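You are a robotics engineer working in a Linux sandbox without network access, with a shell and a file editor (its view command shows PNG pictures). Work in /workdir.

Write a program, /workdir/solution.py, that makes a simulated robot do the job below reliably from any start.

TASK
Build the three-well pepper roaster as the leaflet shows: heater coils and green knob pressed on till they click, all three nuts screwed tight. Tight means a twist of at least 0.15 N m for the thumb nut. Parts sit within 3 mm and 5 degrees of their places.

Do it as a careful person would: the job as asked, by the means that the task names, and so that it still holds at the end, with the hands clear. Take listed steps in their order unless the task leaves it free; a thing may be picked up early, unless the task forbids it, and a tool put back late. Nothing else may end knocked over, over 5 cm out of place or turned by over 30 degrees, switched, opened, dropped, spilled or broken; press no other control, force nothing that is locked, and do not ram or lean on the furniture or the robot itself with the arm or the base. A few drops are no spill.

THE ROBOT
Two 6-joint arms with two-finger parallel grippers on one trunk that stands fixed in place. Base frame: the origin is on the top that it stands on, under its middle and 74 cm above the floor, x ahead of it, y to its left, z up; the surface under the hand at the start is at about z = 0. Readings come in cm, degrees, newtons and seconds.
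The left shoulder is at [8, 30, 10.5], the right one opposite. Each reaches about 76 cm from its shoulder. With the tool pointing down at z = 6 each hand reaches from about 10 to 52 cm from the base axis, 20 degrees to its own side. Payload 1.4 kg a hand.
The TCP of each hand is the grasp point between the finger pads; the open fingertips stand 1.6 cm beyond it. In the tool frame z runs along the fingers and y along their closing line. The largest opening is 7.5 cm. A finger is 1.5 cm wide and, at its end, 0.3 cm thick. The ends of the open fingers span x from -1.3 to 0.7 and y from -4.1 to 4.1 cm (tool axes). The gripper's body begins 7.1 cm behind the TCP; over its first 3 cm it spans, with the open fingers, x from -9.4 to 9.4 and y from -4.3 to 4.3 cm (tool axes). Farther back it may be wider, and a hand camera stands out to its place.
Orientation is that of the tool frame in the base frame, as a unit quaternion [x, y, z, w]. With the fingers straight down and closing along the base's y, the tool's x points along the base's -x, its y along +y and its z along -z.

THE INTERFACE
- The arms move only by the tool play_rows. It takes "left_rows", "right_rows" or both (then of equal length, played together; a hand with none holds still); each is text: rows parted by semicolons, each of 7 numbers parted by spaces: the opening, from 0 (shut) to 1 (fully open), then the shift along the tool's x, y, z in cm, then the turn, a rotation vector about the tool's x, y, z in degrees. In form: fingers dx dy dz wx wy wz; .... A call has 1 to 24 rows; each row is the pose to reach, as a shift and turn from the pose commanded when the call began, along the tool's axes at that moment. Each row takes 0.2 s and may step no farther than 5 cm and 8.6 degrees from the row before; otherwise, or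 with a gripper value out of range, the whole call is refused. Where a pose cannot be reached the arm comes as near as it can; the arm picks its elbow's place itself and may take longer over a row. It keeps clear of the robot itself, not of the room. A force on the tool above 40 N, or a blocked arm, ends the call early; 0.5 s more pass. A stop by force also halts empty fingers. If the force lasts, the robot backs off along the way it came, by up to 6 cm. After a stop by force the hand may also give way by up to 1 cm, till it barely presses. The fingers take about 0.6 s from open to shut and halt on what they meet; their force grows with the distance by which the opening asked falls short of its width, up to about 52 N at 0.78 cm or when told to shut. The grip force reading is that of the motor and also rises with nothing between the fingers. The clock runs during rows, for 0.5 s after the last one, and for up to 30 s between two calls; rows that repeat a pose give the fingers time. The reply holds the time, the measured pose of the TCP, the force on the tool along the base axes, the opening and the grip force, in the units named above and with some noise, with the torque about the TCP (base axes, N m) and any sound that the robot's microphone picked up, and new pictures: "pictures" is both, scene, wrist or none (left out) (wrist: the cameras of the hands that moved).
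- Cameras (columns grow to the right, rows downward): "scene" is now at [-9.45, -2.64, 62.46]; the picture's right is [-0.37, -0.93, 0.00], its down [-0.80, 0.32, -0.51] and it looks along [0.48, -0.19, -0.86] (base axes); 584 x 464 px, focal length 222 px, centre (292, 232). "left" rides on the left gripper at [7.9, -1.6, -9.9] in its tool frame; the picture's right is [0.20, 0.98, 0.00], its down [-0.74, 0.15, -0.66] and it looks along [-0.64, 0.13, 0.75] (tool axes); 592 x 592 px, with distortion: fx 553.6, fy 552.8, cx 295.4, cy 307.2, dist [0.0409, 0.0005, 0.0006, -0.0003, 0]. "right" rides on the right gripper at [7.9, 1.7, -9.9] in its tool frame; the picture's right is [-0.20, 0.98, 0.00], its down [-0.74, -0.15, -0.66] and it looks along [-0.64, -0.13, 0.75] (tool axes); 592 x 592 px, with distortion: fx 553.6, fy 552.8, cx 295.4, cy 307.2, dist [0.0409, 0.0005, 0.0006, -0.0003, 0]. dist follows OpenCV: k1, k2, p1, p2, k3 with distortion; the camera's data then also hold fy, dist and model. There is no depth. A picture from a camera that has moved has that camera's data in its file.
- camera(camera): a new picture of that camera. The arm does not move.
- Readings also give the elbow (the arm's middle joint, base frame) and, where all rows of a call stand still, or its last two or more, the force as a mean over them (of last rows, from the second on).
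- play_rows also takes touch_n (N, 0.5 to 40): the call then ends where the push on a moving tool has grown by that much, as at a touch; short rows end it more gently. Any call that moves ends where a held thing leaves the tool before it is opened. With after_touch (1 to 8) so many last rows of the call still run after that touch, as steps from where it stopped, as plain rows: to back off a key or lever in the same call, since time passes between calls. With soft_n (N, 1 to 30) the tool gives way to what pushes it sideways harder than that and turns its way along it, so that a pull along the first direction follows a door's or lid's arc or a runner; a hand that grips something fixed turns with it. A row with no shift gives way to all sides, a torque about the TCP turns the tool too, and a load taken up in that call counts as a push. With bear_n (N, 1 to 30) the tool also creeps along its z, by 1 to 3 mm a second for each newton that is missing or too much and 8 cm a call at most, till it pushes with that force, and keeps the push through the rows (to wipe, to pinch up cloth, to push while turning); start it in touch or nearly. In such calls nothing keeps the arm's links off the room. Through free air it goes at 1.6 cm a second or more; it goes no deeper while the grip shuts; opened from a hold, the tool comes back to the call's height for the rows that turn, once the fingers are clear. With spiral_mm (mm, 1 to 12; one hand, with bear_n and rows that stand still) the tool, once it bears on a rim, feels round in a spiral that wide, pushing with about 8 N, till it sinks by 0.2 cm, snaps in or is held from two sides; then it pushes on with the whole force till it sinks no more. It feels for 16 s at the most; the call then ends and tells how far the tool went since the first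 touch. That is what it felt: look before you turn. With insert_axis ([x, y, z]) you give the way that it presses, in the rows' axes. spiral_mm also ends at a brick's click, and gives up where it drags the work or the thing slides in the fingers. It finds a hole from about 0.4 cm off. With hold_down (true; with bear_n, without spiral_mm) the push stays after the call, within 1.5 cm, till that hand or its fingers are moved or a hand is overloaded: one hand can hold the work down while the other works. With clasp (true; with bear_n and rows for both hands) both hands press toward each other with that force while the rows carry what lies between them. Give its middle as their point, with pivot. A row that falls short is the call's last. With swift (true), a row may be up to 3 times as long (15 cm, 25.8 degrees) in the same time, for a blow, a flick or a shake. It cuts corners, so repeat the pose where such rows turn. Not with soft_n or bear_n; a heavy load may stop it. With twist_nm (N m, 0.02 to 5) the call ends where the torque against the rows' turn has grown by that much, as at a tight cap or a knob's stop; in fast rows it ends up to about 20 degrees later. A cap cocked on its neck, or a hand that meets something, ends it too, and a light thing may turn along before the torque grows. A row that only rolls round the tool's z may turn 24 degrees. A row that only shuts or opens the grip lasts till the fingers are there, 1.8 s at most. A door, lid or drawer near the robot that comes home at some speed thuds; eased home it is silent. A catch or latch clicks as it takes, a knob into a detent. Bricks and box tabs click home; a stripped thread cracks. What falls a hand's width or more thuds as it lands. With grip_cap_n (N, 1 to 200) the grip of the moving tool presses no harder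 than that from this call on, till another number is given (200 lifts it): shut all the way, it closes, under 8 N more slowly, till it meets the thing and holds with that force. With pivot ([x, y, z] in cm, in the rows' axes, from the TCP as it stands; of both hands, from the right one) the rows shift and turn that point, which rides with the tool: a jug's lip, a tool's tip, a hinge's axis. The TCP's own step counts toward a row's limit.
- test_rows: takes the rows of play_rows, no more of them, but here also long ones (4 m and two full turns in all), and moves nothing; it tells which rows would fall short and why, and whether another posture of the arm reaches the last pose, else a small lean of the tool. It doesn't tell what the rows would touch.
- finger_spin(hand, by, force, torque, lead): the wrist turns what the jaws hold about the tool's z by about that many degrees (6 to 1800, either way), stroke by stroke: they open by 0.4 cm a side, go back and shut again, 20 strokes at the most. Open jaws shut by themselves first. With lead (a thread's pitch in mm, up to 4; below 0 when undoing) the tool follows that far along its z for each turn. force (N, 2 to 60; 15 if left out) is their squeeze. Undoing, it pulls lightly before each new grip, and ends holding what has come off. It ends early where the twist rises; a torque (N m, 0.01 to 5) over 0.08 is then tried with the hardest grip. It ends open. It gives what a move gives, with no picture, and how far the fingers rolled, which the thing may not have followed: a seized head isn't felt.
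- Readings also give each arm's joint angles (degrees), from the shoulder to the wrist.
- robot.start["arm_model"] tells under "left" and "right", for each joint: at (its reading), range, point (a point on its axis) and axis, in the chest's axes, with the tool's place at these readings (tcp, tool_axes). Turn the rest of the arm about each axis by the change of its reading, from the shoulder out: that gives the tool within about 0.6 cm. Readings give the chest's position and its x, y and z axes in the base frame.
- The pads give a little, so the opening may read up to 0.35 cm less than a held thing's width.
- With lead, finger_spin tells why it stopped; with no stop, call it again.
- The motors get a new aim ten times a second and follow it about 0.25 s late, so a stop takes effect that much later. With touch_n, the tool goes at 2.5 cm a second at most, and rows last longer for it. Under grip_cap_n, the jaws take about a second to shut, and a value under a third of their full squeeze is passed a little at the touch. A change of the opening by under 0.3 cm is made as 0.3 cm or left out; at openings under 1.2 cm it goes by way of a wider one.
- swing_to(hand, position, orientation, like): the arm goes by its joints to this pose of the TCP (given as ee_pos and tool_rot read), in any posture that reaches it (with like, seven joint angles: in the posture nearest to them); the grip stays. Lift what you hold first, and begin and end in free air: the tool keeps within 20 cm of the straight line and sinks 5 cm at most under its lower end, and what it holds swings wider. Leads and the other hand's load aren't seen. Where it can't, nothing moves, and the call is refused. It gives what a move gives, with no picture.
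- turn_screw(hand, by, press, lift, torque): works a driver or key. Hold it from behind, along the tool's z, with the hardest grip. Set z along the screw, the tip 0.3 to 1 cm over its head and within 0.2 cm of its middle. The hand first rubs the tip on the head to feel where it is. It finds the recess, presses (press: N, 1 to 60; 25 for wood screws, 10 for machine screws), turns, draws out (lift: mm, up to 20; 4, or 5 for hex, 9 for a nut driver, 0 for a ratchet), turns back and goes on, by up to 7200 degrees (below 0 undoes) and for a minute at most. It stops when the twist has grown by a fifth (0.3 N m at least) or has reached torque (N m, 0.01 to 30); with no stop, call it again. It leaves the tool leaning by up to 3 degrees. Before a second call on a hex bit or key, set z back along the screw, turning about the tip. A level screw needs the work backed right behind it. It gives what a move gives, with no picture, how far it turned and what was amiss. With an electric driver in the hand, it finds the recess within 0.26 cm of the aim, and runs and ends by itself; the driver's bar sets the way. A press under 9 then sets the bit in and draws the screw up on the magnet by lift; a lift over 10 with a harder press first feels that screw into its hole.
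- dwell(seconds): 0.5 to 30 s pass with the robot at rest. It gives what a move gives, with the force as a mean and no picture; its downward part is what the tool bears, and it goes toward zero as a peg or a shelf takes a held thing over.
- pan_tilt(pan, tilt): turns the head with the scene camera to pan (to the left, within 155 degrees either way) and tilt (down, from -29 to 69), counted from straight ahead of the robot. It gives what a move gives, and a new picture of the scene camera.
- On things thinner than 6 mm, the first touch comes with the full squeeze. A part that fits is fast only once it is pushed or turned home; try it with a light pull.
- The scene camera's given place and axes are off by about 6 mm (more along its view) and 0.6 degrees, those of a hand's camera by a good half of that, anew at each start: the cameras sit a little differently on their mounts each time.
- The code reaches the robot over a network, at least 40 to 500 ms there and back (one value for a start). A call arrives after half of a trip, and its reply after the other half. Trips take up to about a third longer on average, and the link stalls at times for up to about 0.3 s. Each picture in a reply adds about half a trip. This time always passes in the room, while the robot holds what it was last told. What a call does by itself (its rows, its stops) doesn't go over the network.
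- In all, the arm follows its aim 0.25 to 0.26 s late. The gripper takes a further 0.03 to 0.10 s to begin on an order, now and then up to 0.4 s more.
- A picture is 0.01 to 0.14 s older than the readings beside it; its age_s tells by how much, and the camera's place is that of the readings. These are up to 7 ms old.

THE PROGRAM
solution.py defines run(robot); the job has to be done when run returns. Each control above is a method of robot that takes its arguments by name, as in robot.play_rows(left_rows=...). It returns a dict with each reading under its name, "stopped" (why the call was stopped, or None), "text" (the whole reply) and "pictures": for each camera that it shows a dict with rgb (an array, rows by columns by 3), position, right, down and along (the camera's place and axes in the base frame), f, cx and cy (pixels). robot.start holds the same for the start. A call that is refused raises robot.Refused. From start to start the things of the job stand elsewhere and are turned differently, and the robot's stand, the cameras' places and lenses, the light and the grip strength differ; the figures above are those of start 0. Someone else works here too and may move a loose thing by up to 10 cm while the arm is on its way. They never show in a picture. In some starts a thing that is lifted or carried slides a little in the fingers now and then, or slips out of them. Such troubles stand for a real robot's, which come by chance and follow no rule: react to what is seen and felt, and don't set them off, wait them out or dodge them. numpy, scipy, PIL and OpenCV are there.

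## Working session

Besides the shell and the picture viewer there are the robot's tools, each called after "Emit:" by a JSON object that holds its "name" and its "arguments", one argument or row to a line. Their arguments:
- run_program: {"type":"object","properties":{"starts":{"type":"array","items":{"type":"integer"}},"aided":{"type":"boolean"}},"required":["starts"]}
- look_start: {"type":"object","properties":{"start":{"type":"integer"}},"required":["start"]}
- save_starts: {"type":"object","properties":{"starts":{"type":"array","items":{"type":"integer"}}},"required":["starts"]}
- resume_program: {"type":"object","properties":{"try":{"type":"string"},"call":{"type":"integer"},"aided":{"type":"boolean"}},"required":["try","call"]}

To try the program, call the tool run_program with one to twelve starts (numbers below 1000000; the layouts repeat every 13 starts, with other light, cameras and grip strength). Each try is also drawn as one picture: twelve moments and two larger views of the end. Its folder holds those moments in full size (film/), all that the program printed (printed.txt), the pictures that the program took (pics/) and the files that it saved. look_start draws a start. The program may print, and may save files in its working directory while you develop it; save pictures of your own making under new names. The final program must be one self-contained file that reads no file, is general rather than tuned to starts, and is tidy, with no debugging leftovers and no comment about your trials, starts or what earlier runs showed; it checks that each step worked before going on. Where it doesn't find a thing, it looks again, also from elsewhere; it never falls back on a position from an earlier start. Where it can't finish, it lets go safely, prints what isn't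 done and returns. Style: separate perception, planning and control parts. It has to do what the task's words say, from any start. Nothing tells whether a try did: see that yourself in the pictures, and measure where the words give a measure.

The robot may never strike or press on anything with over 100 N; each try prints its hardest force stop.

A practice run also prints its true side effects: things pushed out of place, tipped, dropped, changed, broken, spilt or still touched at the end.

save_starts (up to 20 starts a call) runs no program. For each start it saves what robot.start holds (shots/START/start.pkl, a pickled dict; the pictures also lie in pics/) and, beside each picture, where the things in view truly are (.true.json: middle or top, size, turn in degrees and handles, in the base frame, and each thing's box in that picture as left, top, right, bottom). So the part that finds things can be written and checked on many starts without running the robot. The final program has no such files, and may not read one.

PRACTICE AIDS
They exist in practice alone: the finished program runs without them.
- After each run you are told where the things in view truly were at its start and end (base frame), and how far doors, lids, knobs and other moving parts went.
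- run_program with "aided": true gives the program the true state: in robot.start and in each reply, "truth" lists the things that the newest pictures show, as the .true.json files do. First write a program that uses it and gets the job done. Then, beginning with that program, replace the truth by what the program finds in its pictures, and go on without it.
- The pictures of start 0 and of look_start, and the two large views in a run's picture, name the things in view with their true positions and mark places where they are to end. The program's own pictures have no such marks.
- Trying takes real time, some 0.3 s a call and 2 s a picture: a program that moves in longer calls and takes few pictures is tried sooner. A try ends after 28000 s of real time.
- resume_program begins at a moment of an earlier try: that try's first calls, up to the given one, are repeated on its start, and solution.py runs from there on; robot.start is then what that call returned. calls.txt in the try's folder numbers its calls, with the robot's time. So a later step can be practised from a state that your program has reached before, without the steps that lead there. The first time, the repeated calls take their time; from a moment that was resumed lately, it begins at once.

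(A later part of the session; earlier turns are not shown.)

```bash
cd /workdir/dev; cat p0_head.py p1_shapes.py p2_robot.py
```

```text
"""Assembles the three-well pepper roaster with two arms.

Layout: geometry helpers, the parts' shapes, perception, planning, control, the job.
Lengths are in cm, angles in degrees, poses are 4 x 4 matrices in the robot's base frame.
"""
from itertools import islice, permutations, product, takewhile

import cv2
import numpy as np
from scipy import ndimage
from scipy.linalg import block_diag
from scipy.spatial import ConvexHull
from scipy.spatial.distance import cdist
from scipy.spatial.transform import Rotation

# ======================================================================================
# Geometry helpers
# ======================================================================================
UP, ORIGIN = np.array([0.0, 0.0, 1.0]), np.zeros(3)


def turn(vector):
    """Rotation matrix of a rotation vector in degrees."""
    return cv2.Rodrigues(np.radians(np.asarray(vector, float)))[0]


def turn_vector(matrix):
    return Rotation.from_matrix(matrix).as_rotvec(degrees=True)


def about_x(angle):
    c, s = np.cos(np.radians(angle)), np.sin(np.radians(angle))
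    return np.array([[1, 0, 0], [0, c, -s], [0, s, c]])


def about_y(angle):
    c, s = np.cos(np.radians(angle)), np.sin(np.radians(angle))
    return np.array([[c, 0, s], [0, 1, 0], [-s, 0, c]])


def about_z(angle):
    c, s = np.cos(np.radians(angle)), np.sin(np.radians(angle))
    return np.array([[c, -s, 0], [s, c, 0], [0, 0, 1]])


def pose(position=(0, 0, 0), rotation=None):
    result = np.eye(4)
    result[:3, 3] = position
    if rotation is not None:
        result[:3, :3] = rotation
    return result


def inverse(frame):
    return pose(-frame[:3, :3].T @ frame[:3, 3], frame[:3, :3].T)


def carry(frame, points):
    return np.asarray(points, float) @ frame[:3, :3].T + frame[:3, 3]


def shifted(frame, shift):
    return pose(frame[:3, 3] + shift, frame[:3, :3])


def twist_motion(twist, pivot):
    """Rigid motion of a twist (shift, rotation vector) taken about a pivot."""
    rotation = turn(twist[3:])
    return pose(pivot + twist[:3] - rotation @ pivot, rotation)


def motion_twist(motion, pivot):
    return np.r_[carry(motion, pivot) - pivot, turn_vector(motion[:3, :3])]


def frame_twists(frame, pivot):
    """Matrix that takes a twist in a frame's own axes to a twist about the pivot in the outer axes."""
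    rotation = frame[:3, :3]
    lever = np.radians(np.cross(rotation.T, pivot - frame[:3, 3])).T
    return np.block([[rotation, lever], [np.zeros((3, 3)), rotation]])


def spread_of(shift, angle):
    """Square root of a pose's covariance from its standard deviations along and about the axes."""
    return np.diag(np.maximum(np.r_[np.broadcast_to(shift, 3), np.broadcast_to(angle, 3)], 1e-3))


def unit(vector):
    vector = np.asarray(vector, float)
    return vector / np.maximum(np.linalg.norm(vector, axis=-1, keepdims=True), 1e-9)


def direction(angle):
    return np.array([np.cos(np.radians(angle)), np.sin(np.radians(angle)), 0.0])


def bearing(vector):
    return float(np.degrees(np.arctan2(vector[1], vector[0])))


def wrapped(angle, period=360.0):
    return (angle + period / 2) % period - period / 2


def lean(frame):
    """Angle between a frame's z axis and the vertical."""
    return float(np.degrees(np.arccos(np.clip(frame[2, 2], -1, 1))))


def aligning(source, target):
    """Smallest rotation that takes one direction into another."""
    axis = np.cross(source, target)
    return turn(unit(axis) * np.degrees(np.arctan2(np.linalg.norm(axis), np.dot(source, target))))


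def flat_distance(a, b):
    return float(np.hypot(a[0] - b[0], a[1] - b[1]))


# ======================================================================================
# The parts: each is a stack of upright cylinders with holes, its origin under its middle
# ======================================================================================
(UNKNOWN, MAT, BLACK, PLINTH, BRASS, STEEL, CLAY, CLAY_INSIDE, COIL_RIM, COIL_SIDE, COIL_INSIDE,
 ENAMEL, ENAMEL_RIM, PLATE_FACE, RED, GREEN, BRASS_SIDE, SHADE, LID_FACE, GREEN_SIDE) = range(20)
LOOKS = np.array([(0, 0, 0), (88, 112, 134), (38, 38, 40), (150, 143, 132), (113, 83, 31), (130, 130, 130),
                  (135, 76, 48), (80, 43, 28), (165, 161, 152), (85, 84, 80), (105, 101, 94),
                  (130, 125, 104), (185, 179, 152), (125, 122, 116), (120, 42, 36), (50, 100, 57), (62, 54, 22),
                  (50, 48, 46), (125, 120, 116), (36, 66, 44)], float)
SHINY = np.isin(np.arange(len(LOOKS)), (UNKNOWN, STEEL))
MAT_REACH = 56.0


class Solid:
    """An upright cylinder. `looks` are the materials of its faces, its side and its holes' walls.

    `rough` is how far flutes, threads or chamfers take its edges from the plain shape.
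    """

    def __init__(self, radius, foot, top, looks, at=(0.0, 0.0), bore=None, holes=(), outlined=True, rough=0.02):
        self.x, self.y, self.rough = at[0], at[1], rough
        self.radius, self.foot, self.top, self.outlined = radius, foot, top, outlined
        self.looks = (looks,) * 3 if np.isscalar(looks) else looks
        self.holes = list(holes) + ([(self.x, self.y, bore)] if bore else [])


class Body:
    def __init__(self, solids, frame):
        self.solids, self.frame = solids, frame
        self.radius = max(np.hypot(solid.x, solid.y) + solid.radius for solid in solids)
        self.height = max(solid.top for solid in solids)

    @property
    def place(self):
        return self.frame[:3, 3]


FLOOR, LEDGE, ROD_TOP = 3.2, 2.4, 15.6
RINGS = [4.6 * direction(angle) for angle in (0, 120, 240)]
RODS = [7.0 * direction(angle) for angle in (60, 180, 300)]
SHAFT = 11.5 * direction(180)
SHAPES = {
    "base": [Solid(9.35, 1.0, LEDGE, BLACK), Solid(9.35, 0.0, 1.0, BLACK, outlined=False),
             Solid(8.6, LEDGE, 2.93, PLINTH), Solid(8.4, 2.93, FLOOR, PLINTH),
             Solid(2.3, 0.0, 2.2, BLACK, at=SHAFT, outlined=False),
             Solid(0.28, 2.2, 3.17, (COIL_RIM, BLACK, BLACK), at=SHAFT)]
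    + [Solid(3.84, FLOOR, 3.85, BRASS, at=ring, bore=3.58) for ring in RINGS]
    + [Solid(0.286, FLOOR, ROD_TOP, STEEL, at=rod) for rod in RODS],
    "shell": [Solid(9.0, 0.0, 11.2, (ENAMEL_RIM, ENAMEL, ENAMEL), bore=8.74)]
    + [Solid(9.01, stripe, stripe + 0.49, RED, bore=8.95) for stripe in (1.4, 9.32)],
    "plate": [Solid(9.31, 0.02, 0.58, (PLATE_FACE, SHADE, SHADE),
                    holes=[(*ring[:2], 3.1) for ring in RINGS] + [(*rod[:2], 0.38) for rod in RODS]),
              Solid(0.79, 0.58, 2.8, BLACK)],
    "well": [Solid(2.985, 0.35, 11.17, (CLAY, CLAY, CLAY_INSIDE), bore=2.53, rough=0.035),
             Solid(2.7, 0.0, 1.0, CLAY_INSIDE, outlined=False)],
    "coil": [Solid(3.5, 6.67, 7.4, COIL_RIM, bore=3.19), Solid(3.47, 1.6, 6.67, COIL_SIDE, bore=3.25, rough=0.05),
             Solid(3.49, 0.25, 1.6, COIL_RIM, bore=3.25),
             Solid(3.3, 0.0, 7.0, (COIL_RIM, COIL_INSIDE, COIL_INSIDE), bore=3.1, outlined=False)],
    "lid": [Solid(3.05, 0.85, 1.1, LID_FACE), Solid(0.875, 1.62, 3.08, RED, rough=0.03),
            Solid(1.0, 1.1, 1.62, LID_FACE, outlined=False), Solid(2.3, 0.0, 0.85, SHADE, outlined=False)],
    "nut": [Solid(1.1, 0.04, 1.38, (BRASS, BRASS_SIDE, SHADE), bore=0.37, rough=0.055)],
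    "knob": [Solid(1.25, 1.3, 1.68, (GREEN, GREEN_SIDE, SHADE)), Solid(1.28, 0.06, 1.3, GREEN_SIDE, rough=0.06)],
}
COUNTS = {"base": 1, "shell": 1, "plate": 1, "coil": 3, "well": 3, "lid": 3, "nut": 3, "knob": 1}
PERIOD = {"base": 360, "plate": 120}
WEIGHT = {"shell": 2.0, "plate": 1.0, "well": 1.0, "coil": 1.0, "lid": 0.2, "nut": 0.2, "knob": 0.1}


# ======================================================================================
# The robot: the arms' kinematics and their bulk
# ======================================================================================
SHOULDER = {"left": np.array([6.0, 30.0, 10.49]), "right": np.array([6.0, -30.0, 10.49])}
MIRROR, OTHER = {"left": -1.0, "right": 1.0}, {"left": "right", "right": "left"}
PARKED = np.array([0.0, -50.0, 100.0, 60.0, 90.0, 0.0])
JOINT_LOW = np.array([-148.0, -88.0, 2.0, -88.0, 2.0, -118.0])
JOINT_HIGH = np.array([173.0, 118.0, 175.0, 88.0, 178.0, 118.0])
SHOULDER_OUT, UPPER_ARM, FOREARM, FOREARM_BEND = 2.0, 26.403, 25.221, 13.751
WRIST, HAND, TCP_OFFSET = 7.4, 16.625, 4.4
FINGERS_DOWN = np.diag([-1.0, 1.0, -1.0])


def hand_rotation(heading, pitch=0.0, roll=0.0):
    """Fingers down, leaning by `pitch` toward `heading`, then rolled about their own axis."""
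    return about_z(heading) @ about_y(-pitch) @ FINGERS_DOWN @ about_z(roll)


def linkage(side, joints):
    """The tool's pose, and a point on and the axis of each joint."""
    sign = MIRROR[side]
    swing = about_z(sign * joints[0])
    across = swing[:, 1]
    shoulder = SHOULDER[side] + SHOULDER_OUT * swing[:, 0]
    elbow = shoulder + UPPER_ARM * (swing @ about_y(joints[1]))[:, 2]
    wrist = elbow + FOREARM * (swing @ about_y(joints[1] + joints[2] - FOREARM_BEND))[:, 2]
    bent = swing @ about_y(joints[1] + joints[2] + joints[3] - 180)
    hub = wrist - WRIST * bent[:, 2]
    tool = bent @ about_x(sign * (90 - joints[4])) @ FINGERS_DOWN @ about_z(sign * joints[5])
    points = np.array([SHOULDER[side], shoulder, elbow, wrist, hub, hub])
    axes = np.array([sign * UP, across, across, across, -sign * bent[:, 0], sign * tool[:, 2]])
    return pose(hub + HAND * tool[:, 2] + TCP_OFFSET * tool[:, 0], tool), points, axes


def tool_pose(side, joints):
    return linkage(side, joints)[0]


def joints_for(side, tool):
    """Joint angles for a pose of the tool, or None where the arm is too short."""
    sign, fingers = MIRROR[side], tool[:3, 2]
    hub = tool[:3, 3] - HAND * fingers - TCP_OFFSET * tool[:3, 0] - SHOULDER[side]
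    heading = bearing(hub)
    out, across = direction(heading), direction(heading + 90)
    pitch = np.arctan2(fingers @ out, -fingers[2])
    wrist = np.array([hub @ out - SHOULDER_OUT - WRIST * np.sin(pitch), hub[2] + WRIST * np.cos(pitch)])
    span = np.linalg.norm(wrist)
    elbow = (UPPER_ARM ** 2 + FOREARM ** 2 - span ** 2) / (2 * UPPER_ARM * FOREARM)
    if abs(elbow) > 1:
        return None
    inner = np.arccos(np.clip((UPPER_ARM ** 2 + span ** 2 - FOREARM ** 2) / (2 * UPPER_ARM * span), -1, 1))
    second = np.degrees(np.arctan2(wrist[0], wrist[1]) - inner)
    third = 180 - np.degrees(np.arccos(elbow)) + FOREARM_BEND
    aside = np.degrees(np.arcsin(np.clip(fingers @ across, -1, 1)))
    rest = (about_z(heading) @ about_y(-np.degrees(pitch)) @ about_x(aside) @ FINGERS_DOWN).T @ tool[:3, :3]
    return np.array([sign * heading, second, third, 180 - np.degrees(pitch) - second - third,
                     90 - sign * aside, sign * bearing(rest[:, 0])])


def joint_room(joints):
    """Degrees to the nearest joint limit. Those of a nearly straight elbow are worth less."""
    if joints is None:
        return -90.0
    return float(min((joints - JOINT_LOW).min(), (JOINT_HIGH - joints).min(), (joints[2] - 20) / 3))


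def joint_twists(side, joints, pivot):
    """Twist about the pivot for one degree of each joint, as columns."""
    _, points, axes = linkage(side, joints)
    return np.vstack([np.radians(np.cross(axes, pivot - points)).T, axes.T])


def weight_torques(side, joints):
    """What the arm's own weight puts on each joint, in N m."""
    tool, points, axes = linkage(side, joints)
    masses = [(1.5, (points[1] + points[2]) / 2, 2), (1.0, (points[2] + points[3]) / 2, 3), (0.5, points[3], 3),
              (0.4, points[4], 4), (0.9, carry(tool, (-3, 0, -11)), 6)]
    torques = np.zeros(6)
    for mass, middle, borne in masses:
        lever = middle - points[:borne]
        torques[:borne] += 0.0981 * mass * (lever[:, 0] * axes[:borne, 1] - lever[:, 1] * axes[:borne, 0])
    return torques


STIFFNESS = np.radians([80.0, 80.0, 80.0, 10.0, 10.0, 10.0])
FRICTION = np.array([0.33, 0.7, 0.85, 0.9, 0.8, 0.7])
WIDEST, TIP = 7.5, 1.6
# A finger's cross sections in the tool frame: z, front x, back x, inner and outer y beyond half the gap.
FINGER = np.array([(1.6, 0.6, -0.54, -0.06, 0.19), (0.6, 0.58, -1.7, 0.0, 0.42), (-0.6, 0.53, -2.71, 0.06, 0.62),
                   (-2.6, 0.54, -4.48, 0.19, 1.41), (-4.8, 0.6, -9.0, 0.31, 2.27), (-6.3, 0.6, -9.9, 0.38, 2.83)])
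HOUSING = np.array([(-6.35, 0.9, -10.0, -4.0, 4.0), (-8.5, 0.9, -10.0, -4.0, 4.0)])
CAMERA_CASE = np.array([(0.0, 2.0, -2.0, -2.0, 2.0), (-2.6, 2.0, -2.0, -2.0, 2.0)])
CAMERA_MOUNT = {"left": pose((7.89, -1.66, -9.93), turn((-34.41, -27.98, 74.76))),
                "right": pose((7.89, 1.66, -9.93), turn((-29.49, -36.2, 96.85)))}
POLE = (np.array([-1.0, 0.0, 3.0]), np.array([-12.0, 0.0, 60.0]), 4.0)
FEET = ([Body([Solid(4.8, 0, 4.0, UNKNOWN)], pose(POLE[0] * (1, 1, 0)))]
        + [Body([Solid(4.6, 0, 13.5, UNKNOWN)] + [Solid(4.0, 0, 0.8, UNKNOWN, at=(0, y)) for y in (-6.5, 6.5)],
                pose(shoulder * (1, 1, 0))) for shoulder in SHOULDER.values()])


def corners(sections):
    """The four corners of each cross section, as (section, corner, xyz)."""
    return sections[:, [[1, 3, 0], [2, 3, 0], [2, 4, 0], [1, 4, 0]]]


def finger_blocks(gap):
    one = corners(FINGER) + (0, gap / 2, 0)
    return [one, one * (1, -1, 1)]


def hand_blocks(side, gap):
    return finger_blocks(gap) + [corners(HOUSING), carry(CAMERA_MOUNT[side], corners(CAMERA_CASE))]


def arm_capsules(side, joints):
    """The links behind the gripper, each as two ends and a radius."""
    tool, points, axes = linkage(side, joints)
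    _, shoulder, elbow, wrist, hub, _ = points
    outward = -axes[4] * MIRROR[side]
    knee = elbow + 0.238 * np.cross(wrist - elbow, axes[2]) + 0.056 * (wrist - elbow)
    return [(shoulder, elbow, 4.2), (elbow, knee, 5.4), (knee, wrist, 4.0), (wrist, wrist + 6 * outward, 3.6),
            (hub + 4 * outward, hub + 8 * outward, 3.4), (hub, carry(tool, (-TCP_OFFSET, 0, -10.5)), 3.3),
            (carry(tool, (-1, 0, -12)), carry(tool @ CAMERA_MOUNT[side], (0, 0, -3)), 1.6)]
```

```bash
cd /workdir/dev; cat p3_vision.py p4_fit.py
```

```text
# ======================================================================================
# Perception: cameras, and fitting the parts' outlines to the pictures
# ======================================================================================
OPPONENT = np.array([[0.25, 0.35, 0.15], [1.0, -1.0, 0.0], [0.5, 0.5, -1.0]])


class View:
    """One picture with its camera. `frame` has the picture's right, down and along as axes.

    `cover` holds for each pixel how far the camera sees before the robot is in the way.
    """

    def __init__(self, picture):
        axes = np.array([picture["right"], picture["down"], picture["along"]], float).T
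        left, _, right = np.linalg.svd(axes)
        self.frame = pose(picture["position"], left @ right)
        self.focal = np.array([picture["f"], picture.get("fy", picture["f"])], float)
        self.centre = np.array([picture["cx"], picture["cy"]], float)
        self.bend = np.array(picture.get("dist", np.zeros(5)), float)
        self.rgb = np.asarray(picture["rgb"], np.float32)
        self.cover = np.full(self.rgb.shape[:2], np.inf, np.float32)
        self.camera = self.colour = None

    def mat_gain(self):
        """The gains that give the blue mat its usual colour, or None with too little of it in view."""
        red, green, blue = self.rgb[::3, ::3].reshape(-1, 3).T
        mat = (blue > 1.25 * red) & (green > 1.08 * red) & (blue > 1.05 * green) & (blue > 70)
        if mat.mean() < 0.08:
            return None
        mat &= blue >= np.median(blue[mat])
        return LOOKS[MAT] / [np.median(channel[mat]) for channel in (red, green, blue)]

    def balance(self, gain):
        self.rgb = self.rgb * np.asarray(gain, np.float32)
        self.colour = cv2.GaussianBlur(self.rgb, (0, 0), 0.7) @ OPPONENT.T.astype(np.float32)

    @property
    def eye(self):
        return self.frame[:3, 3]

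    def depth(self, points):
        return (np.asarray(points, float) - self.eye) @ self.frame[:3, 2]

    def project(self, points):
        local = (np.asarray(points, float) - self.eye) @ self.frame[:3, :3]
        flat = local[..., :2] / np.maximum(local[..., 2:], 0.5)
        square = np.minimum((flat ** 2).sum(-1, keepdims=True), 2.0)
        return flat * (1 + self.bend[0] * square + self.bend[1] * square ** 2) * self.focal + self.centre

    def rays(self, pixels):
        bent = (np.asarray(pixels, float) - self.centre) / self.focal
        flat = bent
        for _ in range(3):
            square = (flat ** 2).sum(-1, keepdims=True)
            flat = bent / (1 + self.bend[0] * square + self.bend[1] * square ** 2)
        return unit(np.concatenate([flat, np.ones_like(flat[..., :1])], -1)) @ self.frame[:3, :3].T

    def on_level(self, pixels, height):
        rays = self.rays(pixels)
        return self.eye + rays * (height - self.eye[2]) / np.minimum(rays[..., 2:], -1e-3)

    @property
    def hidden(self):
        return self.cover < np.inf

    def sight(self, pixels, border=4):
        """How far the camera sees at these pixels: not at all outside the picture."""
        rows, columns = self.cover.shape
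        inside = ((pixels > border) & (pixels < np.array([columns, rows]) - 1 - border)).all(-1)
        index = np.where(inside[..., None], np.round(pixels), 0).astype(int)
        return np.where(inside, self.cover[index[..., 1], index[..., 0]], 0.0)

    def covers(self, body):
        """Whether a fair share of a body lies in the picture."""
        middle = carry(body.frame, UP * body.height / 2)
        margin = 0.6 * max(body.radius, body.height / 2) * self.focal / max(self.depth(middle), 1)
        return self.depth(middle) > 2 and (np.abs(self.project(middle) - self.centre) < self.centre + margin).all()

    def silhouette(self, blocks=(), capsules=()):
        """The pixels that these blocks (rows of cross sections) and capsules cover."""
        mask = np.zeros(self.cover.shape, np.uint8)
        for block in blocks:
            for piece in zip(block, block[1:]):
                piece = np.vstack(piece)
                if self.depth(piece).min() > 1:
                    cv2.fillConvexPoly(mask, cv2.convexHull(np.int32(16 * self.project(piece))), 1, shift=4)
        for start, end, radius in capsules:
            middles = np.linspace(start, end, 2 + int(3 * np.linalg.norm(end - start) / radius))
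            for middle, depth in zip(middles, self.depth(middles)):
                if depth > radius:
                    size = self.focal[0] * radius * np.linalg.norm(middle - self.eye) / depth ** 2
                    cv2.circle(mask, tuple(int(v) for v in self.project(middle)), int(size), 1, -1)
        return mask

    def distances(self, blocks):
        """For each pixel, the distance to the nearest of these blocks."""
        result = np.full(self.cover.shape, np.inf, np.float32)
        for block in blocks:
            for piece in zip(block, block[1:]):
                rows, columns = np.nonzero(self.silhouette([piece]))
                planes = ConvexHull(np.vstack(piece)).equations
                along = self.rays(np.c_[columns, rows]) @ planes[:, :3].T
                ahead = -(planes[:, :3] @ self.eye + planes[:, 3]) / np.minimum(along, -1e-6)
                farthest = np.linalg.norm(np.vstack(piece) - self.eye, axis=1).max()
                enter = np.clip(np.where(along < 0, ahead, 0).max(1, initial=0), 0, farthest)
                result[rows, columns] = np.minimum(result[rows, columns], enter)
        return result

    def sample(self, image, pixels):
        pixels = pixels.astype(np.float32)
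        return cv2.remap(image, pixels[..., 0], pixels[..., 1], cv2.INTER_LINEAR, borderMode=cv2.BORDER_REPLICATE)


def _inside_cylinder(origin, rays, x, y, radius):
    """Where rays enter and leave an endless upright cylinder."""
    ox, oy = origin[0] - x, origin[1] - y
    a = rays[:, 0] ** 2 + rays[:, 1] ** 2 + 1e-12
    b = ox * rays[:, 0] + oy * rays[:, 1]
    square = b * b - a * (ox * ox + oy * oy - radius * radius)
    root = np.sqrt(np.maximum(square, 0))
    return np.where(square > 0, (-b - root) / a, np.inf), np.where(square > 0, (-b + root) / a, -np.inf)


def cast(eye, rays, bodies):
    """Distance and material of what each ray meets first."""
    distance = np.where(rays[:, 2] < -1e-3, -eye[2] / np.minimum(rays[:, 2], -1e-3), 1e3)
    ground = eye + rays * distance[:, None]
    material = np.where((rays[:, 2] < -1e-3) & (ground[:, 0] < MAT_REACH), MAT, UNKNOWN)
    distance = distance + 3.0
    for body in bodies:
        origin = carry(inverse(body.frame), eye)
        local = rays @ body.frame[:3, :3]
        slope = np.where(np.abs(local[:, 2]) < 1e-9, 1e-9, local[:, 2])
        for solid in body.solids:
            enter, leave = _inside_cylinder(origin, local, solid.x, solid.y, solid.radius)
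            low, high = (solid.foot - origin[2]) / slope, (solid.top - origin[2]) / slope
            face = np.minimum(low, high)
            hit, last = np.maximum(enter, face), np.minimum(leave, np.maximum(low, high))
            look = np.where(enter > face, solid.looks[1], solid.looks[0])
            for x, y, radius in solid.holes:
                enter, leave = _inside_cylinder(origin, local, x, y, radius)
                through = (enter < hit) & (hit < leave)
                hit, look = np.where(through, leave, hit), np.where(through, solid.looks[2], look)
            nearer = (hit < last) & (hit > 0) & (hit < distance)
            distance, material = np.where(nearer, hit, distance), np.where(nearer, look, material)
    return distance, material


def _outline_points(view, body, spacing):
    """Points, tangents and roughness along a body's rims and silhouettes, about `spacing` pixels apart."""
    origin = carry(inverse(body.frame), view.eye)
    points, tangents, roughness = [], [], []
    for solid in body.solids:
        if not solid.outlined:
            continue
        offset = origin - [solid.x, solid.y, (solid.foot + solid.top) / 2]
        step = spacing * max(np.linalg.norm(offset) - solid.radius / 2, 4.0) / view.focal[0]
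        circles = [(solid.x, solid.y, solid.radius + 0.002)] + [(x, y, r - 0.002) for x, y, r in solid.holes]
        for x, y, radius in circles:
            angles = np.linspace(0, 2 * np.pi, max(10, int(2 * np.pi * radius / step)), endpoint=False)
            for height in (solid.foot + 0.002, solid.top + 0.002):
                points.append(np.c_[x + radius * np.cos(angles), y + radius * np.sin(angles), 0 * angles + height])
                tangents.append(np.c_[-np.sin(angles), np.cos(angles), 0 * angles])
        away = np.hypot(offset[0], offset[1])
        if away > solid.radius * 1.05:
            count = max(1, int((solid.top - solid.foot) / step))
            heights = solid.foot + (np.arange(count) + 0.5) / count * (solid.top - solid.foot)
            for side in (-1, 1):
                angle = np.arctan2(offset[1], offset[0]) + side * np.arccos(solid.radius / away)
                foot = np.array([solid.x, solid.y]) + (solid.radius + 0.002) * np.array([np.cos(angle), np.sin(angle)])
                points.append(np.c_[np.tile(foot, (count, 1)), heights])
                tangents.append(np.tile(UP, (count, 1)))
        roughness += [solid.rough] * (sum(map(len, points)) - len(roughness))
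    return carry(body.frame, np.vstack(points)), np.vstack(tangents) @ body.frame[:3, :3].T, np.array(roughness)


class Outline:
    """The edges that something should show in a view, with the change of colour across each."""

    def __init__(self, view, points, normals, contrast, unsure, roughness=0.0):
        self.view, self.points, self.normals, self.unsure = view, points, normals, unsure
        self.pixels, self.contrast = view.project(points), unit(contrast)
        self.away = np.linalg.norm(points - view.eye, axis=1)[:, None]
        self.slack = np.hypot(1.0, roughness * view.focal[0] / self.away[:, 0])
        self.expected = np.where(unsure, 30.0, np.linalg.norm(contrast, axis=1))

    def __len__(self):
        return len(self.points)

    def strength(self, change):
        """How well changes of colour (edge, position, channel) agree with the expected ones."""
        along = (change * self.contrast[:, None]).sum(-1)
        size = np.linalg.norm(change, axis=-1)
        agreeing = np.maximum(along, 0) ** 3 / (size ** 2 + 1e-6)
        return np.where(self.unsure[:, None], 0.6 * size, agreeing)

    def search(self, reach):
        """Offset along each normal to the best edge in the picture, and a weight for it."""
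        steps = np.arange(-reach - 1.5, reach + 1.6, 0.5)
        spots = self.pixels[:, None] + steps[None, :, None] * self.normals[:, None]
        along = np.c_[self.normals[:, 1], -self.normals[:, 0]][:, None]
        colours = sum(self.view.sample(self.view.colour, spots + k * along) for k in (-1.5, 0, 1.5)) / 3
        strength = self.strength(colours[:, 4:] - colours[:, :-4]) * (self.view.sight(spots[:, 2:-2], 1) > self.away)
        steps = steps[2:-2]
        peak = (strength[:, 1:-1] >= strength[:, :-2]) & (strength[:, 1:-1] > strength[:, 2:])
        merit = np.tanh(strength[:, 1:-1] / (0.25 * self.expected[:, None] + 5))
        best = np.argmax(peak * merit * np.exp(-0.5 * (steps[1:-1] / (0.8 * reach)) ** 2), axis=1)
        index = np.arange(len(best))
        before, at, after = (strength[index, best + k] for k in range(3))
        offset = steps[best + 1] + 0.25 * (before - after) / np.minimum(before - 2 * at + after, -1e-6)
        weight = peak[index, best] * np.clip((at - 3.0) / (0.12 * self.expected + 4), 0, 1)
        return np.where(weight > 0, offset, 0.0), weight * np.where(self.unsure, 0.5, 1.0)

    def slopes(self, pivot):
        """Pixels that each edge moves along its normal for each component of a twist about the pivot."""
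        pull = np.stack([((self.view.project(self.points + 0.01 * axis) - self.pixels) * self.normals).sum(1)
                         for axis in np.eye(3)], 1) / 0.01
        return np.c_[pull, np.radians(np.cross(self.points - pivot, pull))]


def _normals(view, points, tangents):
    along = unit(view.project(points + 0.01 * tangents) - view.project(points))
    return np.c_[-along[:, 1], along[:, 0]]


def body_outline(view, body, others, spacing, beyond=False):
    """The edges of a body that the others leave in view; with `beyond`, also those just out of sight."""
    points, tangents, roughness = _outline_points(view, body, spacing)
    pixels = view.project(points)
    away = np.linalg.norm(points - view.eye, axis=1)
    keep = (np.abs(pixels - view.centre) < view.centre + 60).all(-1) if beyond else view.sight(pixels) > away
    keep &= view.depth(points) > 2
    points, tangents, roughness, pixels, away = (found[keep] for found in (points, tangents, roughness, pixels, away))
    normals = _normals(view, points, tangents)
    rays = np.vstack([unit(points - view.eye), view.rays(pixels - 1.2 * normals), view.rays(pixels + 1.2 * normals)])
    distance, material = (found.reshape(3, -1) for found in cast(view.eye, rays, [body] + others))
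    sight = view.sight(pixels)
    material = np.where((sight > away) & (sight < distance), BLACK, material)
    contrast = (LOOKS[material[2]] - LOOKS[material[1]]) @ OPPONENT.T
    unsure = SHINY[material[1]] | SHINY[material[2]]
    keep = ((distance[0] > away - 0.06) & (material[1] != material[2])
            & (unsure | (np.linalg.norm(contrast, axis=1) > 14)))
    return Outline(view, points[keep], normals[keep], contrast[keep], unsure[keep], roughness[keep])


def finger_outline(view, blocks, spacing):
    """The silhouette of the dark fingers' ends."""
    edges = [(block[level, k], block[level + 1, k]) for block in blocks for level in range(3) for k in range(4)]
    edges += [(block[0, k], block[0, k - 1]) for block in blocks for k in range(4)]
    counts = [1 + int(40 * np.linalg.norm(end - start) / spacing) for start, end in edges]
    points = np.vstack([np.linspace(*edge, count + 2)[1:-1] for edge, count in zip(edges, counts)])
    normals = _normals(view, points, np.repeat([unit(end - start) for start, end in edges], counts, axis=0))
    mask, pixels = view.silhouette(blocks).astype(np.float32), view.project(points)
    step = (view.sample(mask, (pixels - 2.5 * normals)[None]) - view.sample(mask, (pixels + 2.5 * normals)[None]))[0]
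    keep = (np.abs(step) > 0.8) & (view.sight(pixels) > 0)
    contrast = step[keep, None] * ((LOOKS[MAT] - LOOKS[BLACK]) @ OPPONENT.T * (1, 0.5, 0.5))
    return Outline(view, points[keep], normals[keep], contrast, np.zeros(keep.sum(), bool))


EDGE_NOISE = 2.0


class Fit:
    """Result of laying an outline on a picture: the twist found, its covariance, and the share of edges seen."""

    def __init__(self, twist, spread, share=0.0, count=0.0, merit=-1e3):
        self.twist, self.spread, self.share, self.count, self.merit = twist, spread, share, count, merit


def _first_guesses(outline, pivot, root, count=3):
    """Slides the outline over the picture, the three ways in which it is least certain, and keeps the best twists."""
    if len(outline) < 8:
        return [np.zeros(6)]
    view, pick = outline.view, np.linspace(0, len(outline) - 1, min(len(outline), 200)).astype(int)
    points, pixels = outline.points[pick], outline.pixels[pick]
    flow = 100 * np.stack([view.project(carry(twist_motion(0.01 * column, pivot), points)) - pixels
                           for column in root.T], -1)
    _, sizes, ways = np.linalg.svd(flow.reshape(-1, 6) / np.sqrt(len(pick)), full_matrices=False)
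    if sizes[0] < 2.5:
        return [np.zeros(6)]
    axes = [np.linspace(-2.6, 2.6, 2 * min(int(2.6 * size / 3.0), most) + 1) if size > 2 else np.zeros(1)
            for size, most in zip(sizes, (24, 24, 2))]
    grid = np.stack(np.meshgrid(*axes, indexing="ij"), -1)
    draws = grid.reshape(-1, 3) @ ways[:3]
    spots = pixels[:, None] + (flow @ draws.T).transpose(0, 2, 1)
    soft = cv2.GaussianBlur(view.colour, (0, 0), 1.6)
    step = 2.8 * outline.normals[pick][:, None]
    change = view.sample(soft, spots + step) - view.sample(soft, spots - step)
    outline.contrast, outline.unsure = outline.contrast[pick], outline.unsure[pick]
    merit = np.tanh(outline.strength(change) / (0.4 * outline.expected[pick, None] + 6)) - 0.15
    merit = merit * (view.sight(spots) > outline.away[pick]) * np.where(outline.unsure, 0.4, 1.0)[:, None]
    merit = ndimage.gaussian_filter(merit.sum(0).reshape(grid.shape[:3]), (0.6, 0.6, 0)) * np.exp(-0.03 * (grid ** 2).sum(-1))
    peaks = np.flatnonzero(merit == ndimage.maximum_filter(merit, 3))
    peaks = peaks[np.argsort(-merit.ravel()[peaks])][:count]
    return [root @ draws[k] for k in peaks if merit.ravel()[k] >= 0.6 * merit.max()] or [np.zeros(6)]


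def _refine(sketch, pivot, spread, twist, reaches):
    """Gauss-Newton steps that draw the outline onto the picture's edges, against the prior."""
    prior = np.linalg.inv(spread)
    for reach in reaches:
        outline = sketch(twist_motion(twist, pivot), 1.0 if reach < 4 else 1.4, False)
        if not len(outline):
            return Fit(twist, spread)
        offsets, weights = outline.search(reach + outline.slack.mean() - 1)
        offsets, slopes = offsets / outline.slack, outline.slopes(pivot + twist[:3]) / outline.slack[:, None]
        step = np.zeros(6)
        for scale in np.geomspace(reach, max(0.3 * reach, 0.8), 5):
            trust = weights / (1 + ((offsets - slopes @ step) / scale) ** 2) ** 2 / (EDGE_NOISE * max(scale, 1.0)) ** 2
            normal = slopes.T @ (trust[:, None] * slopes) + prior
            step = np.linalg.solve(normal, slopes.T @ (trust * offsets) - prior @ twist)
        twist = np.r_[twist[:3] + step[:3], turn_vector(turn(step[3:]) @ turn(twist[3:]))]
    due = np.where(outline.unsure, 0.5, 1.0).sum()
    seen = (weights * np.exp(-0.5 * ((offsets - slopes @ step) / 1.2) ** 2)).sum()
    return Fit(twist, np.linalg.inv(normal), seen / due, seen, seen - 0.25 * due - 0.5 * twist @ prior @ twist)


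def fit_outline(sketch, pivot, spread):
    """The twist about the pivot that lays `sketch(motion, coarseness, beyond)` best on its picture."""
    starts = _first_guesses(sketch(np.eye(4), 1.2, True), pivot, np.linalg.cholesky(spread))
    best = max((_refine(sketch, pivot, spread, start, (8, 5, 4, 3)) for start in starts), key=lambda fit: fit.merit)
    return _refine(sketch, pivot, spread, best.twist, (3, 2.5))


# ======================================================================================
# Perception: searching a picture for a part that stands anywhere on the table
# ======================================================================================
TABLE_X, TABLE_Y = (1.0, 55.0), (-85.0, 62.0)
UNSEEN, FAINT = 0.3, (UNKNOWN, STEEL, SHADE, BRASS_SIDE, GREEN_SIDE)


def table_grid(step):
    return np.stack(np.meshgrid(np.arange(*TABLE_X, step), np.arange(*TABLE_Y, step), [0.0], indexing="ij"), -1)[:, :, 0]


def _tone(rgb):
    """Two measures of hue and one of brightness."""
    logs = np.log(rgb + 10.0)
    return np.stack([logs[..., 0] - logs[..., 1], logs[..., 2] - logs[..., 1], logs[..., 1]], -1)


def likeness(tones, material):
    """How much each pixel looks like a material, from 0 to 1."""
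    tone = _tone(LOOKS[material])
    tolerance = np.r_[0.09 + 0.25 * np.abs(tone[:2]), 0.5]
    return np.exp(-0.5 * (((tones - tone) / tolerance) ** 2).sum(-1)).astype(np.float32)


def _probes(kind, elevation, yaw):
    """Points on and just beside a part, with their materials, as seen from its +x side."""
    body = Body(SHAPES[kind], pose(rotation=about_z(yaw)))
    middle, axes = UP * body.height / 2, about_y(-elevation)
    steps = np.linspace(-1.25, 1.25, 25) * np.hypot(body.radius, body.height / 2)
    targets = middle + (steps[:, None, None] * axes[:, 1] + steps[None, :, None] * axes[:, 2]).reshape(-1, 3)
    eye = middle + 50 * axes[:, 0]
    distance, material = cast(eye, unit(targets - eye), [body])
    on_body = (material != MAT) & (material != UNKNOWN)
    square = on_body.reshape(25, 25)
    beside = (ndimage.binary_dilation(square, iterations=2) & ~ndimage.binary_dilation(square)).ravel()
    beside |= (ndimage.binary_fill_holes(square) & ~square).ravel()
    points = np.where(on_body[:, None], eye + unit(targets - eye) * distance[:, None], targets)
    groups = [(look, points[material == look]) for look in set(material[on_body]) if look not in FAINT]
    groups = [(look, found) for look, found in groups if len(found) >= 0.04 * on_body.sum()] + [(MAT, points[beside])]
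    return [(look, found[np.linspace(0, len(found) - 1, min(len(found), 30)).astype(int)]) for look, found in groups]


def likely_poses(view, kind, free, count):
    """Poses on the table at which the picture has this kind's colours, best first."""
    body = Body(SHAPES[kind], np.eye(4))
    grid = table_grid(np.clip(body.radius / 4.5, 0.3, 1.3))
    middles = grid + UP * body.height / 2
    sight = unit(view.eye - middles)
    usable = (view.depth(middles) > 5) & (np.abs(view.project(middles) - view.centre) < view.centre).all(-1) & free(grid)
    elevations = np.round(np.degrees(np.arcsin(sight[..., 2])) / 12) * 12
    tones, maps = _tone(cv2.GaussianBlur(view.rgb, (0, 0), 0.8)), {}
    scores, yaws = np.zeros(usable.shape), np.zeros(usable.shape)
    for elevation in np.unique(elevations[usable]):
        cells = usable & (elevations == elevation)
        toward = unit(sight[cells] * (1, 1, 0))
        axes = np.stack([toward, np.cross(UP, toward), np.broadcast_to(UP, toward.shape)], 1)
        for yaw in np.arange(0, PERIOD.get(kind, 20), 20):
            logs, weights, hidden = 0.0, 0.0, 0.0
            for look, points in _probes(kind, elevation, yaw):
                if look not in maps:
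                    maps[look] = np.pad(np.where(view.hidden, UNSEEN, likeness(tones, look)), 1, constant_values=UNSEEN)
                pixels = view.project(grid[cells][:, None] + points @ axes) + 1.5
                pixels = np.clip(pixels, 0, np.array(maps[look].shape[::-1]) - 1).astype(int)
                seen = maps[look][pixels[..., 1], pixels[..., 0]]
                weight = np.sqrt(len(points))
                logs, weights = logs + weight * np.log(seen.mean(1) + 0.02), weights + weight
                hidden = hidden + weight * np.isclose(seen, UNSEEN).mean(1)
            score = np.exp(logs / weights) * (hidden < 0.45 * weights)
            yaws[cells] = np.where(score > scores[cells], yaw + np.degrees(np.arctan2(toward[:, 1], toward[:, 0])),
                                   yaws[cells])
            scores[cells] = np.maximum(score, scores[cells])
    peaks = np.argwhere((scores == ndimage.maximum_filter(scores, 7)) & (scores > 0.3))
    peaks = sorted(map(tuple, peaks), key=lambda peak: -scores[peak])[:count]
    return [pose(grid[peak], about_z(yaws[peak])) for peak in peaks]


def box_showing(view, frame):
    """How well a view bears out the dark control box of a base at this pose, from -1 to 1."""
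    spots = carry(frame, [SHAFT + (x, y, 2.2) for x in (-1.2, 0, 1.0) for y in (-1.1, 1.1)])
    pixels = view.project(spots)
    tones = _tone(view.sample(view.rgb, pixels[None])[0])
    return np.mean((likeness(tones, BLACK) - likeness(tones, MAT)) * (view.sight(pixels) > 1e3))
```

```bash
cd /workdir/dev; cat p5_world.py
```

```text
# ======================================================================================
# Perception: one Kalman filter over the errors of arms and cameras and the parts' poses
# ======================================================================================
class Belief:
    def __init__(self):
        self.mean, self.cov = np.zeros(0), np.zeros((0, 0))

    def add(self, deviations):
        """New unknowns with these standard deviations. Gives their place in the state."""
        self.mean = np.r_[self.mean, np.zeros(len(deviations))]
        self.cov = block_diag(self.cov, np.diag(np.square(deviations)))
        return slice(len(self.mean) - len(deviations), len(self.mean))

    def fade(self, block, keep, root):
        """Keeps only a share of what is known about some unknowns, and adds noise to them."""
        keep = np.broadcast_to(keep, len(root))
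        self.mean[block] *= keep
        self.cov[block] *= keep[:, None]
        self.cov[:, block] *= keep
        self.cov[block, block] += root @ root.T

    def learn(self, slopes, expected, fit):
        gain = self.cov @ slopes.T @ np.linalg.inv(expected)
        self.mean += gain @ fit.twist
        self.cov -= gain @ (expected - fit.spread) @ gain.T
        self.cov = (self.cov + self.cov.T) / 2


class Mounted:
    """Something that rides on a carrier, or stands fixed if it has none, at a pose that is not known exactly."""

    def __init__(self, belief, carrier, local, root):
        self.belief, self.block = belief, belief.add(np.zeros(6))
        self.mount(carrier, local, root)

    def mount(self, carrier, local, root):
        self.carrier, self.local = carrier, local
        self.belief.fade(self.block, 0.0, root)

    def loosen(self, root):
        self.belief.fade(self.block, 1.0, root)

    @property
    def relative(self):
        return self.local @ twist_motion(self.belief.mean[self.block], ORIGIN)

    @property
    def frame(self):
        return self.relative if self.carrier is None else self.carrier.frame @ self.relative

    def slopes(self, pivot):
        """Its twist about the pivot for each unknown of the filter."""
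        result = np.zeros((6, len(self.belief.mean))) if self.carrier is None else self.carrier.slopes(pivot)
        result[:, self.block] += frame_twists(self.frame, pivot)
        return result


class Hand:
    """Where a tool truly is: the joints are off their readings by offsets, bending, play and a changing rest."""
    WOBBLE = np.array([0.1, 0.1, 0.1, 0.18, 0.18, 0.18])

    def __init__(self, belief, side):
        self.belief, self.side = belief, side
        self.stand = Mounted(belief, None, pose(SHOULDER[side]), spread_of(0.35, 0.35))
        self.blocks = [belief.add(deviations) for deviations in
                       ([1.5] * 6, [0.2, 0.06, 0.06, 0.5, 0.7, 0.7], [0.2] * 6, self.WOBBLE)]
        self.joints, self.lag, self.gap = None, np.zeros(6), WIDEST

    def read(self, joints, lag, gap):
        if self.joints is not None:
            keep = np.exp(-np.abs(joints - self.joints) / 15 - np.abs(joints - self.joints).max() / 60 - 0.003)
            self.belief.fade(self.blocks[-1], keep, np.diag(self.WOBBLE * np.sqrt(1 - keep ** 2)))
        self.joints, self.lag, self.gap = joints, lag, gap

    def _causes(self, joints, lag):
        torques = weight_torques(self.side, joints) + STIFFNESS * lag
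        return [np.ones(6), torques, np.tanh(torques / (0.6 * STIFFNESS * FRICTION)), np.ones(6)]

    def errors(self, joints, lag=0.0):
        return sum(self.belief.mean[block] * cause for block, cause in zip(self.blocks, self._causes(joints, lag)))

    @property
    def footing(self):
        return self.stand.frame @ pose(-SHOULDER[self.side])

    @property
    def true_joints(self):
        return self.joints + self.errors(self.joints, self.lag)

    @property
    def frame(self):
        return self.footing @ tool_pose(self.side, self.true_joints)

    def slopes(self, pivot):
        result, twists = self.stand.slopes(pivot), joint_twists(self.side, self.joints, pivot)
        for block, cause in zip(self.blocks, self._causes(self.joints, self.lag)):
            result[:, block] += twists * cause
        return result


class Part(Mounted):
    """A part on the table, in a hand or on the base. `play` is how it may shift unseen where it is now.

    It is `seated` once it sits on its `seat`, and `fast` once it needs no more pressing or turning.
    """

    def __init__(self, belief, kind):
        super().__init__(belief, None, np.eye(4), spread_of(0, 0))
        self.kind, self.known, self.play = kind, False, spread_of(0, 0)
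        self.seat, self.seated, self.fast, self.failed_grasps = None, False, False, []

    @property
    def place(self):
        return self.frame[:3, 3]

    @property
    def body(self):
        return Body(SHAPES[self.kind], self.frame)

    def stand_at(self, frame, doubt):
        """Takes the part to stand upright on the table near this pose."""
        keyed = self.kind in PERIOD
        self.mount(None, pose(frame[:3, 3] * (1, 1, 0), about_z(bearing(frame[:3, 0]))),
                   spread_of((doubt, doubt, 0.01), (0.03, 0.03, 8.0 * keyed)))
        self.known, self.play = True, spread_of((0.1, 0.1, 0), (0, 0, 0.6 * keyed))

    def ride(self, hand, relative):
        """Takes the part to be held. It can slide along the pads and swivel between them."""
        self.play = frame_twists(inverse(relative), ORIGIN) @ spread_of((0.07, 0.025, 0.07), (0.35, 0.9, 0.35))
        self.play[5] *= 1.0 if self.kind in PERIOD else 0.01
        self.mount(hand, relative, 1.5 * self.play)

    def sit_on(self, base, local):
        self.play = spread_of(0.06, (0.4, 0.4, 0.4 * (self.kind in PERIOD)))
        self.mount(base, local, self.play)


SPOTS = table_grid(2.0) + 0.7 * UP


class World:
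    """All that the program knows about where things are."""

    def __init__(self):
        self.belief = Belief()
        self.hands = {side: Hand(self.belief, side) for side in SHOULDER}
        self.cameras = {side: Mounted(self.belief, self.hands[side], CAMERA_MOUNT[side], spread_of(0.28, 0.3))
                        for side in SHOULDER}
        self.cameras["scene"] = Mounted(self.belief, None, np.eye(4), spread_of((0.5, 0.5, 0.8), 0.5))
        self.gains = {name: np.ones(3) for name in self.cameras}
        self.parts = [Part(self.belief, kind) for kind, count in COUNTS.items() for _ in range(count)]
        self.base = self.parts[0]
        self.uncalibrated, self.bounds = set(SHOULDER), (47.0, 50.0, -75.0)
        self.unsearched, self.vacated = np.ones(SPOTS.shape[:2]), []

    def bodies(self, without=()):
        return [part.body for part in self.parts if part.known and part not in without]

    def take_bounds(self):
        """The leaflet stands just behind the parts, and the room ends some way beside them."""
        bodies = self.bodies()
        self.bounds = (max([self.bounds[0]] + [body.place[0] + body.solids[0].radius - 0.5 for body in bodies]),
                       max([self.bounds[1]] + [body.place[1] + 18 for body in bodies]),
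                       min([self.bounds[2]] + [body.place[1] - 25 for body in bodies]))

    def view(self, name, picture):
        """A picture, with its colours balanced and its camera where it is believed to be."""
        view = View(picture)
        gain = view.mat_gain()
        self.gains[name] = self.gains[name] if gain is None else gain
        view.balance(self.gains[name])
        view.camera = self.cameras[name]
        if name == "scene":
            view.camera.local = view.frame
        view.frame = view.camera.frame
        return view

    def mask_robot(self, view):
        mask, cover = view.silhouette(), view.cover
        for side, hand in self.hands.items():
            blocks = [carry(hand.frame, block) for block in hand_blocks(side, hand.gap)]
            capsules = arm_capsules(side, hand.true_joints)
            if view.camera.carrier is hand:
                cover = view.distances(blocks[:-1])
            else:
                mask |= view.silhouette(blocks, capsules + [(SHOULDER[side] * (1, 1, 0), SHOULDER[side], 4.5)])
        view.cover = ndimage.minimum_filter(np.where(mask, 0, cover), 7 if view.camera.carrier else 3)

    def _measure(self, view, thing, pivot, size, sketch):
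        """Fits an outline within what the filter allows."""
        slopes = thing.slopes(pivot) - view.camera.slopes(pivot)
        sight = pivot - view.eye
        pixel = np.linalg.norm(sight) / view.focal[0]
        noise = block_diag((0.015 + 0.35 * pixel) ** 2 * np.eye(3) + (0.35 * pixel / size) ** 2 * np.outer(sight, sight),
                           (0.05 + 30 * pixel / size) ** 2 * np.eye(3))
        expected = slopes @ self.belief.cov @ slopes.T + noise
        fit = fit_outline(sketch, pivot, expected)
        fit.slopes, fit.expected = slopes, expected
        return fit

    def _accept(self, view, fit, least_share, least_count):
        """Learns from a fit if it is good."""
        fit.good = (fit.share >= least_share and fit.count >= least_count
                    and fit.twist @ np.linalg.solve(fit.expected, fit.twist) < 40)
        if fit.good:
            self.belief.learn(fit.slopes, fit.expected, fit)
            view.frame = view.camera.frame
        return fit.good

    def observe_fingers(self, view):
        """Learns how a hand's camera sits from where it shows its own fingers."""
        hand = view.camera.carrier
        frame, blocks = hand.frame, finger_blocks(hand.gap)

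        def sketch(motion, coarseness, _):
            return finger_outline(view, [carry(motion @ frame, block) for block in blocks], 5 * coarseness)
        return self._accept(view, self._measure(view, hand, frame[:3, 3], 4.0, sketch), 0.6, 40)

    def _match(self, view, part):
        body, others = part.body, self.bodies(without=[part])
        middle = carry(body.frame, UP * body.height / 2)
        spacing = np.clip(0.2 * body.radius * view.focal[0] / np.linalg.norm(middle - view.eye), 1.5, 5.0)

        def sketch(motion, coarseness, beyond):
            return body_outline(view, Body(body.solids, motion @ body.frame), others, spacing * coarseness, beyond)
        return self._measure(view, part, middle, max(body.radius, body.height / 2), sketch)

    def find(self, view, part, doubts=(0, 3, 9), least_share=0.45):
        """Looks for a part where it is believed to be, allowing for a shift only if that explains the picture better."""
        before, best = self.belief.cov.copy(), None
        for doubt in doubts:
            part.loosen(doubt * part.play)
            fit = self._match(view, part)
            if best is None or (fit.count > 1.15 * best.count + 3 and fit.share > best.share + 0.08):
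                best, loosened = fit, self.belief.cov
            self.belief.cov = before.copy()
            if best.share > 0.62:
                break
        self.belief.cov = loosened
        if not self._accept(view, best, least_share, 10):
            self.belief.cov = before
        return best

    def edges_in_view(self, view, part):
        """About how many pixels of its outline a part should show."""
        if not (part.known and view.covers(part.body)):
            return 0
        spacing = np.clip(0.5 * part.body.radius * view.focal[0] / np.linalg.norm(part.place - view.eye), 2.0, 9.0)
        return spacing * len(body_outline(view, part.body, self.bodies(without=[part]), spacing))

    def find_all(self, view, parts):
        """Observes those of the parts that show in a view, beginning with the one that shows most.

        Gives the fits of those that ought to show well.
        """
        edges, fits = {part: self.edges_in_view(view, part) for part in parts}, {}
        for part in sorted(parts, key=edges.get, reverse=True):
            if edges[part] >= 60:
                fits[part] = self.find(view, part, (0, 3) if edges[part] >= 400 or part.carrier is None else (0,))
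        return {part: fit for part, fit in fits.items() if edges[part] >= (150 if view.camera.carrier else 90)}

    def built(self):
        return [part for part in self.parts if part.known and self.base in (part, part.carrier)]

    def lose(self, part):
        """Gives up where a part was believed to be, and makes the table round there due for a search."""
        self.vacated.append((part.kind, part.place))
        nearness = np.exp(-0.5 * (np.linalg.norm((SPOTS - part.place)[..., :2], axis=-1) / 8) ** 2)
        self.unsearched = np.maximum(self.unsearched, 0.15 + 10 * nearness)
        part.known = part.seated = part.fast = False

    def check_loose(self, view, without=()):
        """Observes the parts on the table. Gives those that are not where they were, and are now lost."""
        fits = self.find_all(view, [part for part in self.parts[1:] if part.carrier is None and part not in without])
        gone = [part for part, fit in fits.items() if fit.share < 0.3]
        for part in gone:
            self.lose(part)
        return gone

    def note_searched(self, view):
        spots = SPOTS.reshape(-1, 3)
        away = np.linalg.norm(spots - view.eye, axis=1)
        seen = ((view.depth(spots) > 5) & (view.sight(view.project(spots), 25) > away)
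                & (cast(view.eye, unit(spots - view.eye), self.bodies() + FEET)[0] > away - 0.5))
        left = np.clip(away / 150, 0.05, 1) ** 2 if view.camera.carrier else 0.4
        self.unsearched *= np.where(seen, left, 1.0).reshape(self.unsearched.shape)

    def likeliest_spot(self, part):
        """Where to look next for a part, or None if all has been searched."""
        near_base = np.exp(-(np.linalg.norm(SPOTS - self.base.place, axis=-1) / 50) ** 2) if self.base.known else 1.0
        chances = self.unsearched * near_base * self.free_for(part, SPOTS) * self.within_bounds(SPOTS, -2.0)
        chances = ndimage.gaussian_filter(chances, 3.0, mode="constant")
        if chances.max() < 0.004:
            return None
        spot = SPOTS[np.unravel_index(np.argmax(chances), chances.shape)]
        self.unsearched *= 1 - 0.7 * np.exp(-0.5 * (np.linalg.norm(SPOTS - spot, axis=-1) / 7) ** 2)
        return spot

    def within_bounds(self, places, margin):
        back, left, right = self.bounds
        x, y = places[..., 0], places[..., 1]
        return (x > 8 + margin) & (x < back - margin) & (y < left - margin) & (y > right + margin)

    def free_for(self, part, places, margin=-0.8):
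        """Whether the part could stand at each of these places, given the others."""
        radius = SHAPES[part.kind][0].radius
        free = np.all([np.linalg.norm(places - foot.place, axis=-1) > 5 + max(2 * margin, 0) for foot in FEET], axis=0)
        for other in self.parts:
            if other.known and other is not part and other.carrier is None:
                reach = other.body.radius if margin > 0 else SHAPES[other.kind][0].radius
                free &= np.linalg.norm(places - other.place, axis=-1) > radius + reach + margin
        return free

    def missing(self, *kinds):
        return [part for part in self.parts if not part.known and (part.kind in kinds or not kinds)]

    def _try_at(self, view, part, frame):
        """Takes a part to stand near a pose, if the picture bears that out."""
        def merit(turned):
            part.stand_at(turned, 1.0)
            return self._match(view, part).merit
        if part.kind in PERIOD:
            frame = max((frame @ pose(rotation=about_z(yaw)) for yaw in range(0, 120, 20)), key=merit)
        part.stand_at(frame, 1.0)
        part.known = self.find(view, part, (0,), 0.55).good

    def search(self, view, kind):
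        """Looks anywhere in the picture for the parts of this kind that are not known.

        A place from which such a part was lost is believed again only from a hand's camera.
        """
        missing = self.missing(kind)
        if not missing:
            return
        barred = [place for lost, place in self.vacated if lost == kind and view.camera.carrier is None]
        for frame in likely_poses(view, kind, lambda places: self.free_for(missing[0], places), len(missing) + 3):
            place = frame[:3, 3]
            if missing and self.free_for(missing[0], place) and all(flat_distance(place, old) > 1.5 for old in barred):
                self._try_at(view, missing[0], frame)
                missing = self.missing(kind)

    def orient_base(self, view):
        """The bare base looks alike every third of a turn, but for its control box."""
        frames = [self.base.frame @ pose(rotation=about_z(yaw)) for yaw in (0, 120, 240)]
        showing = [box_showing(view, frame) for frame in frames]
        if self.base.known and max(showing) > showing[0] + 0.25:
            self.base.stand_at(frames[np.argmax(showing)], 0.5)
            self.find(view, self.base)
```

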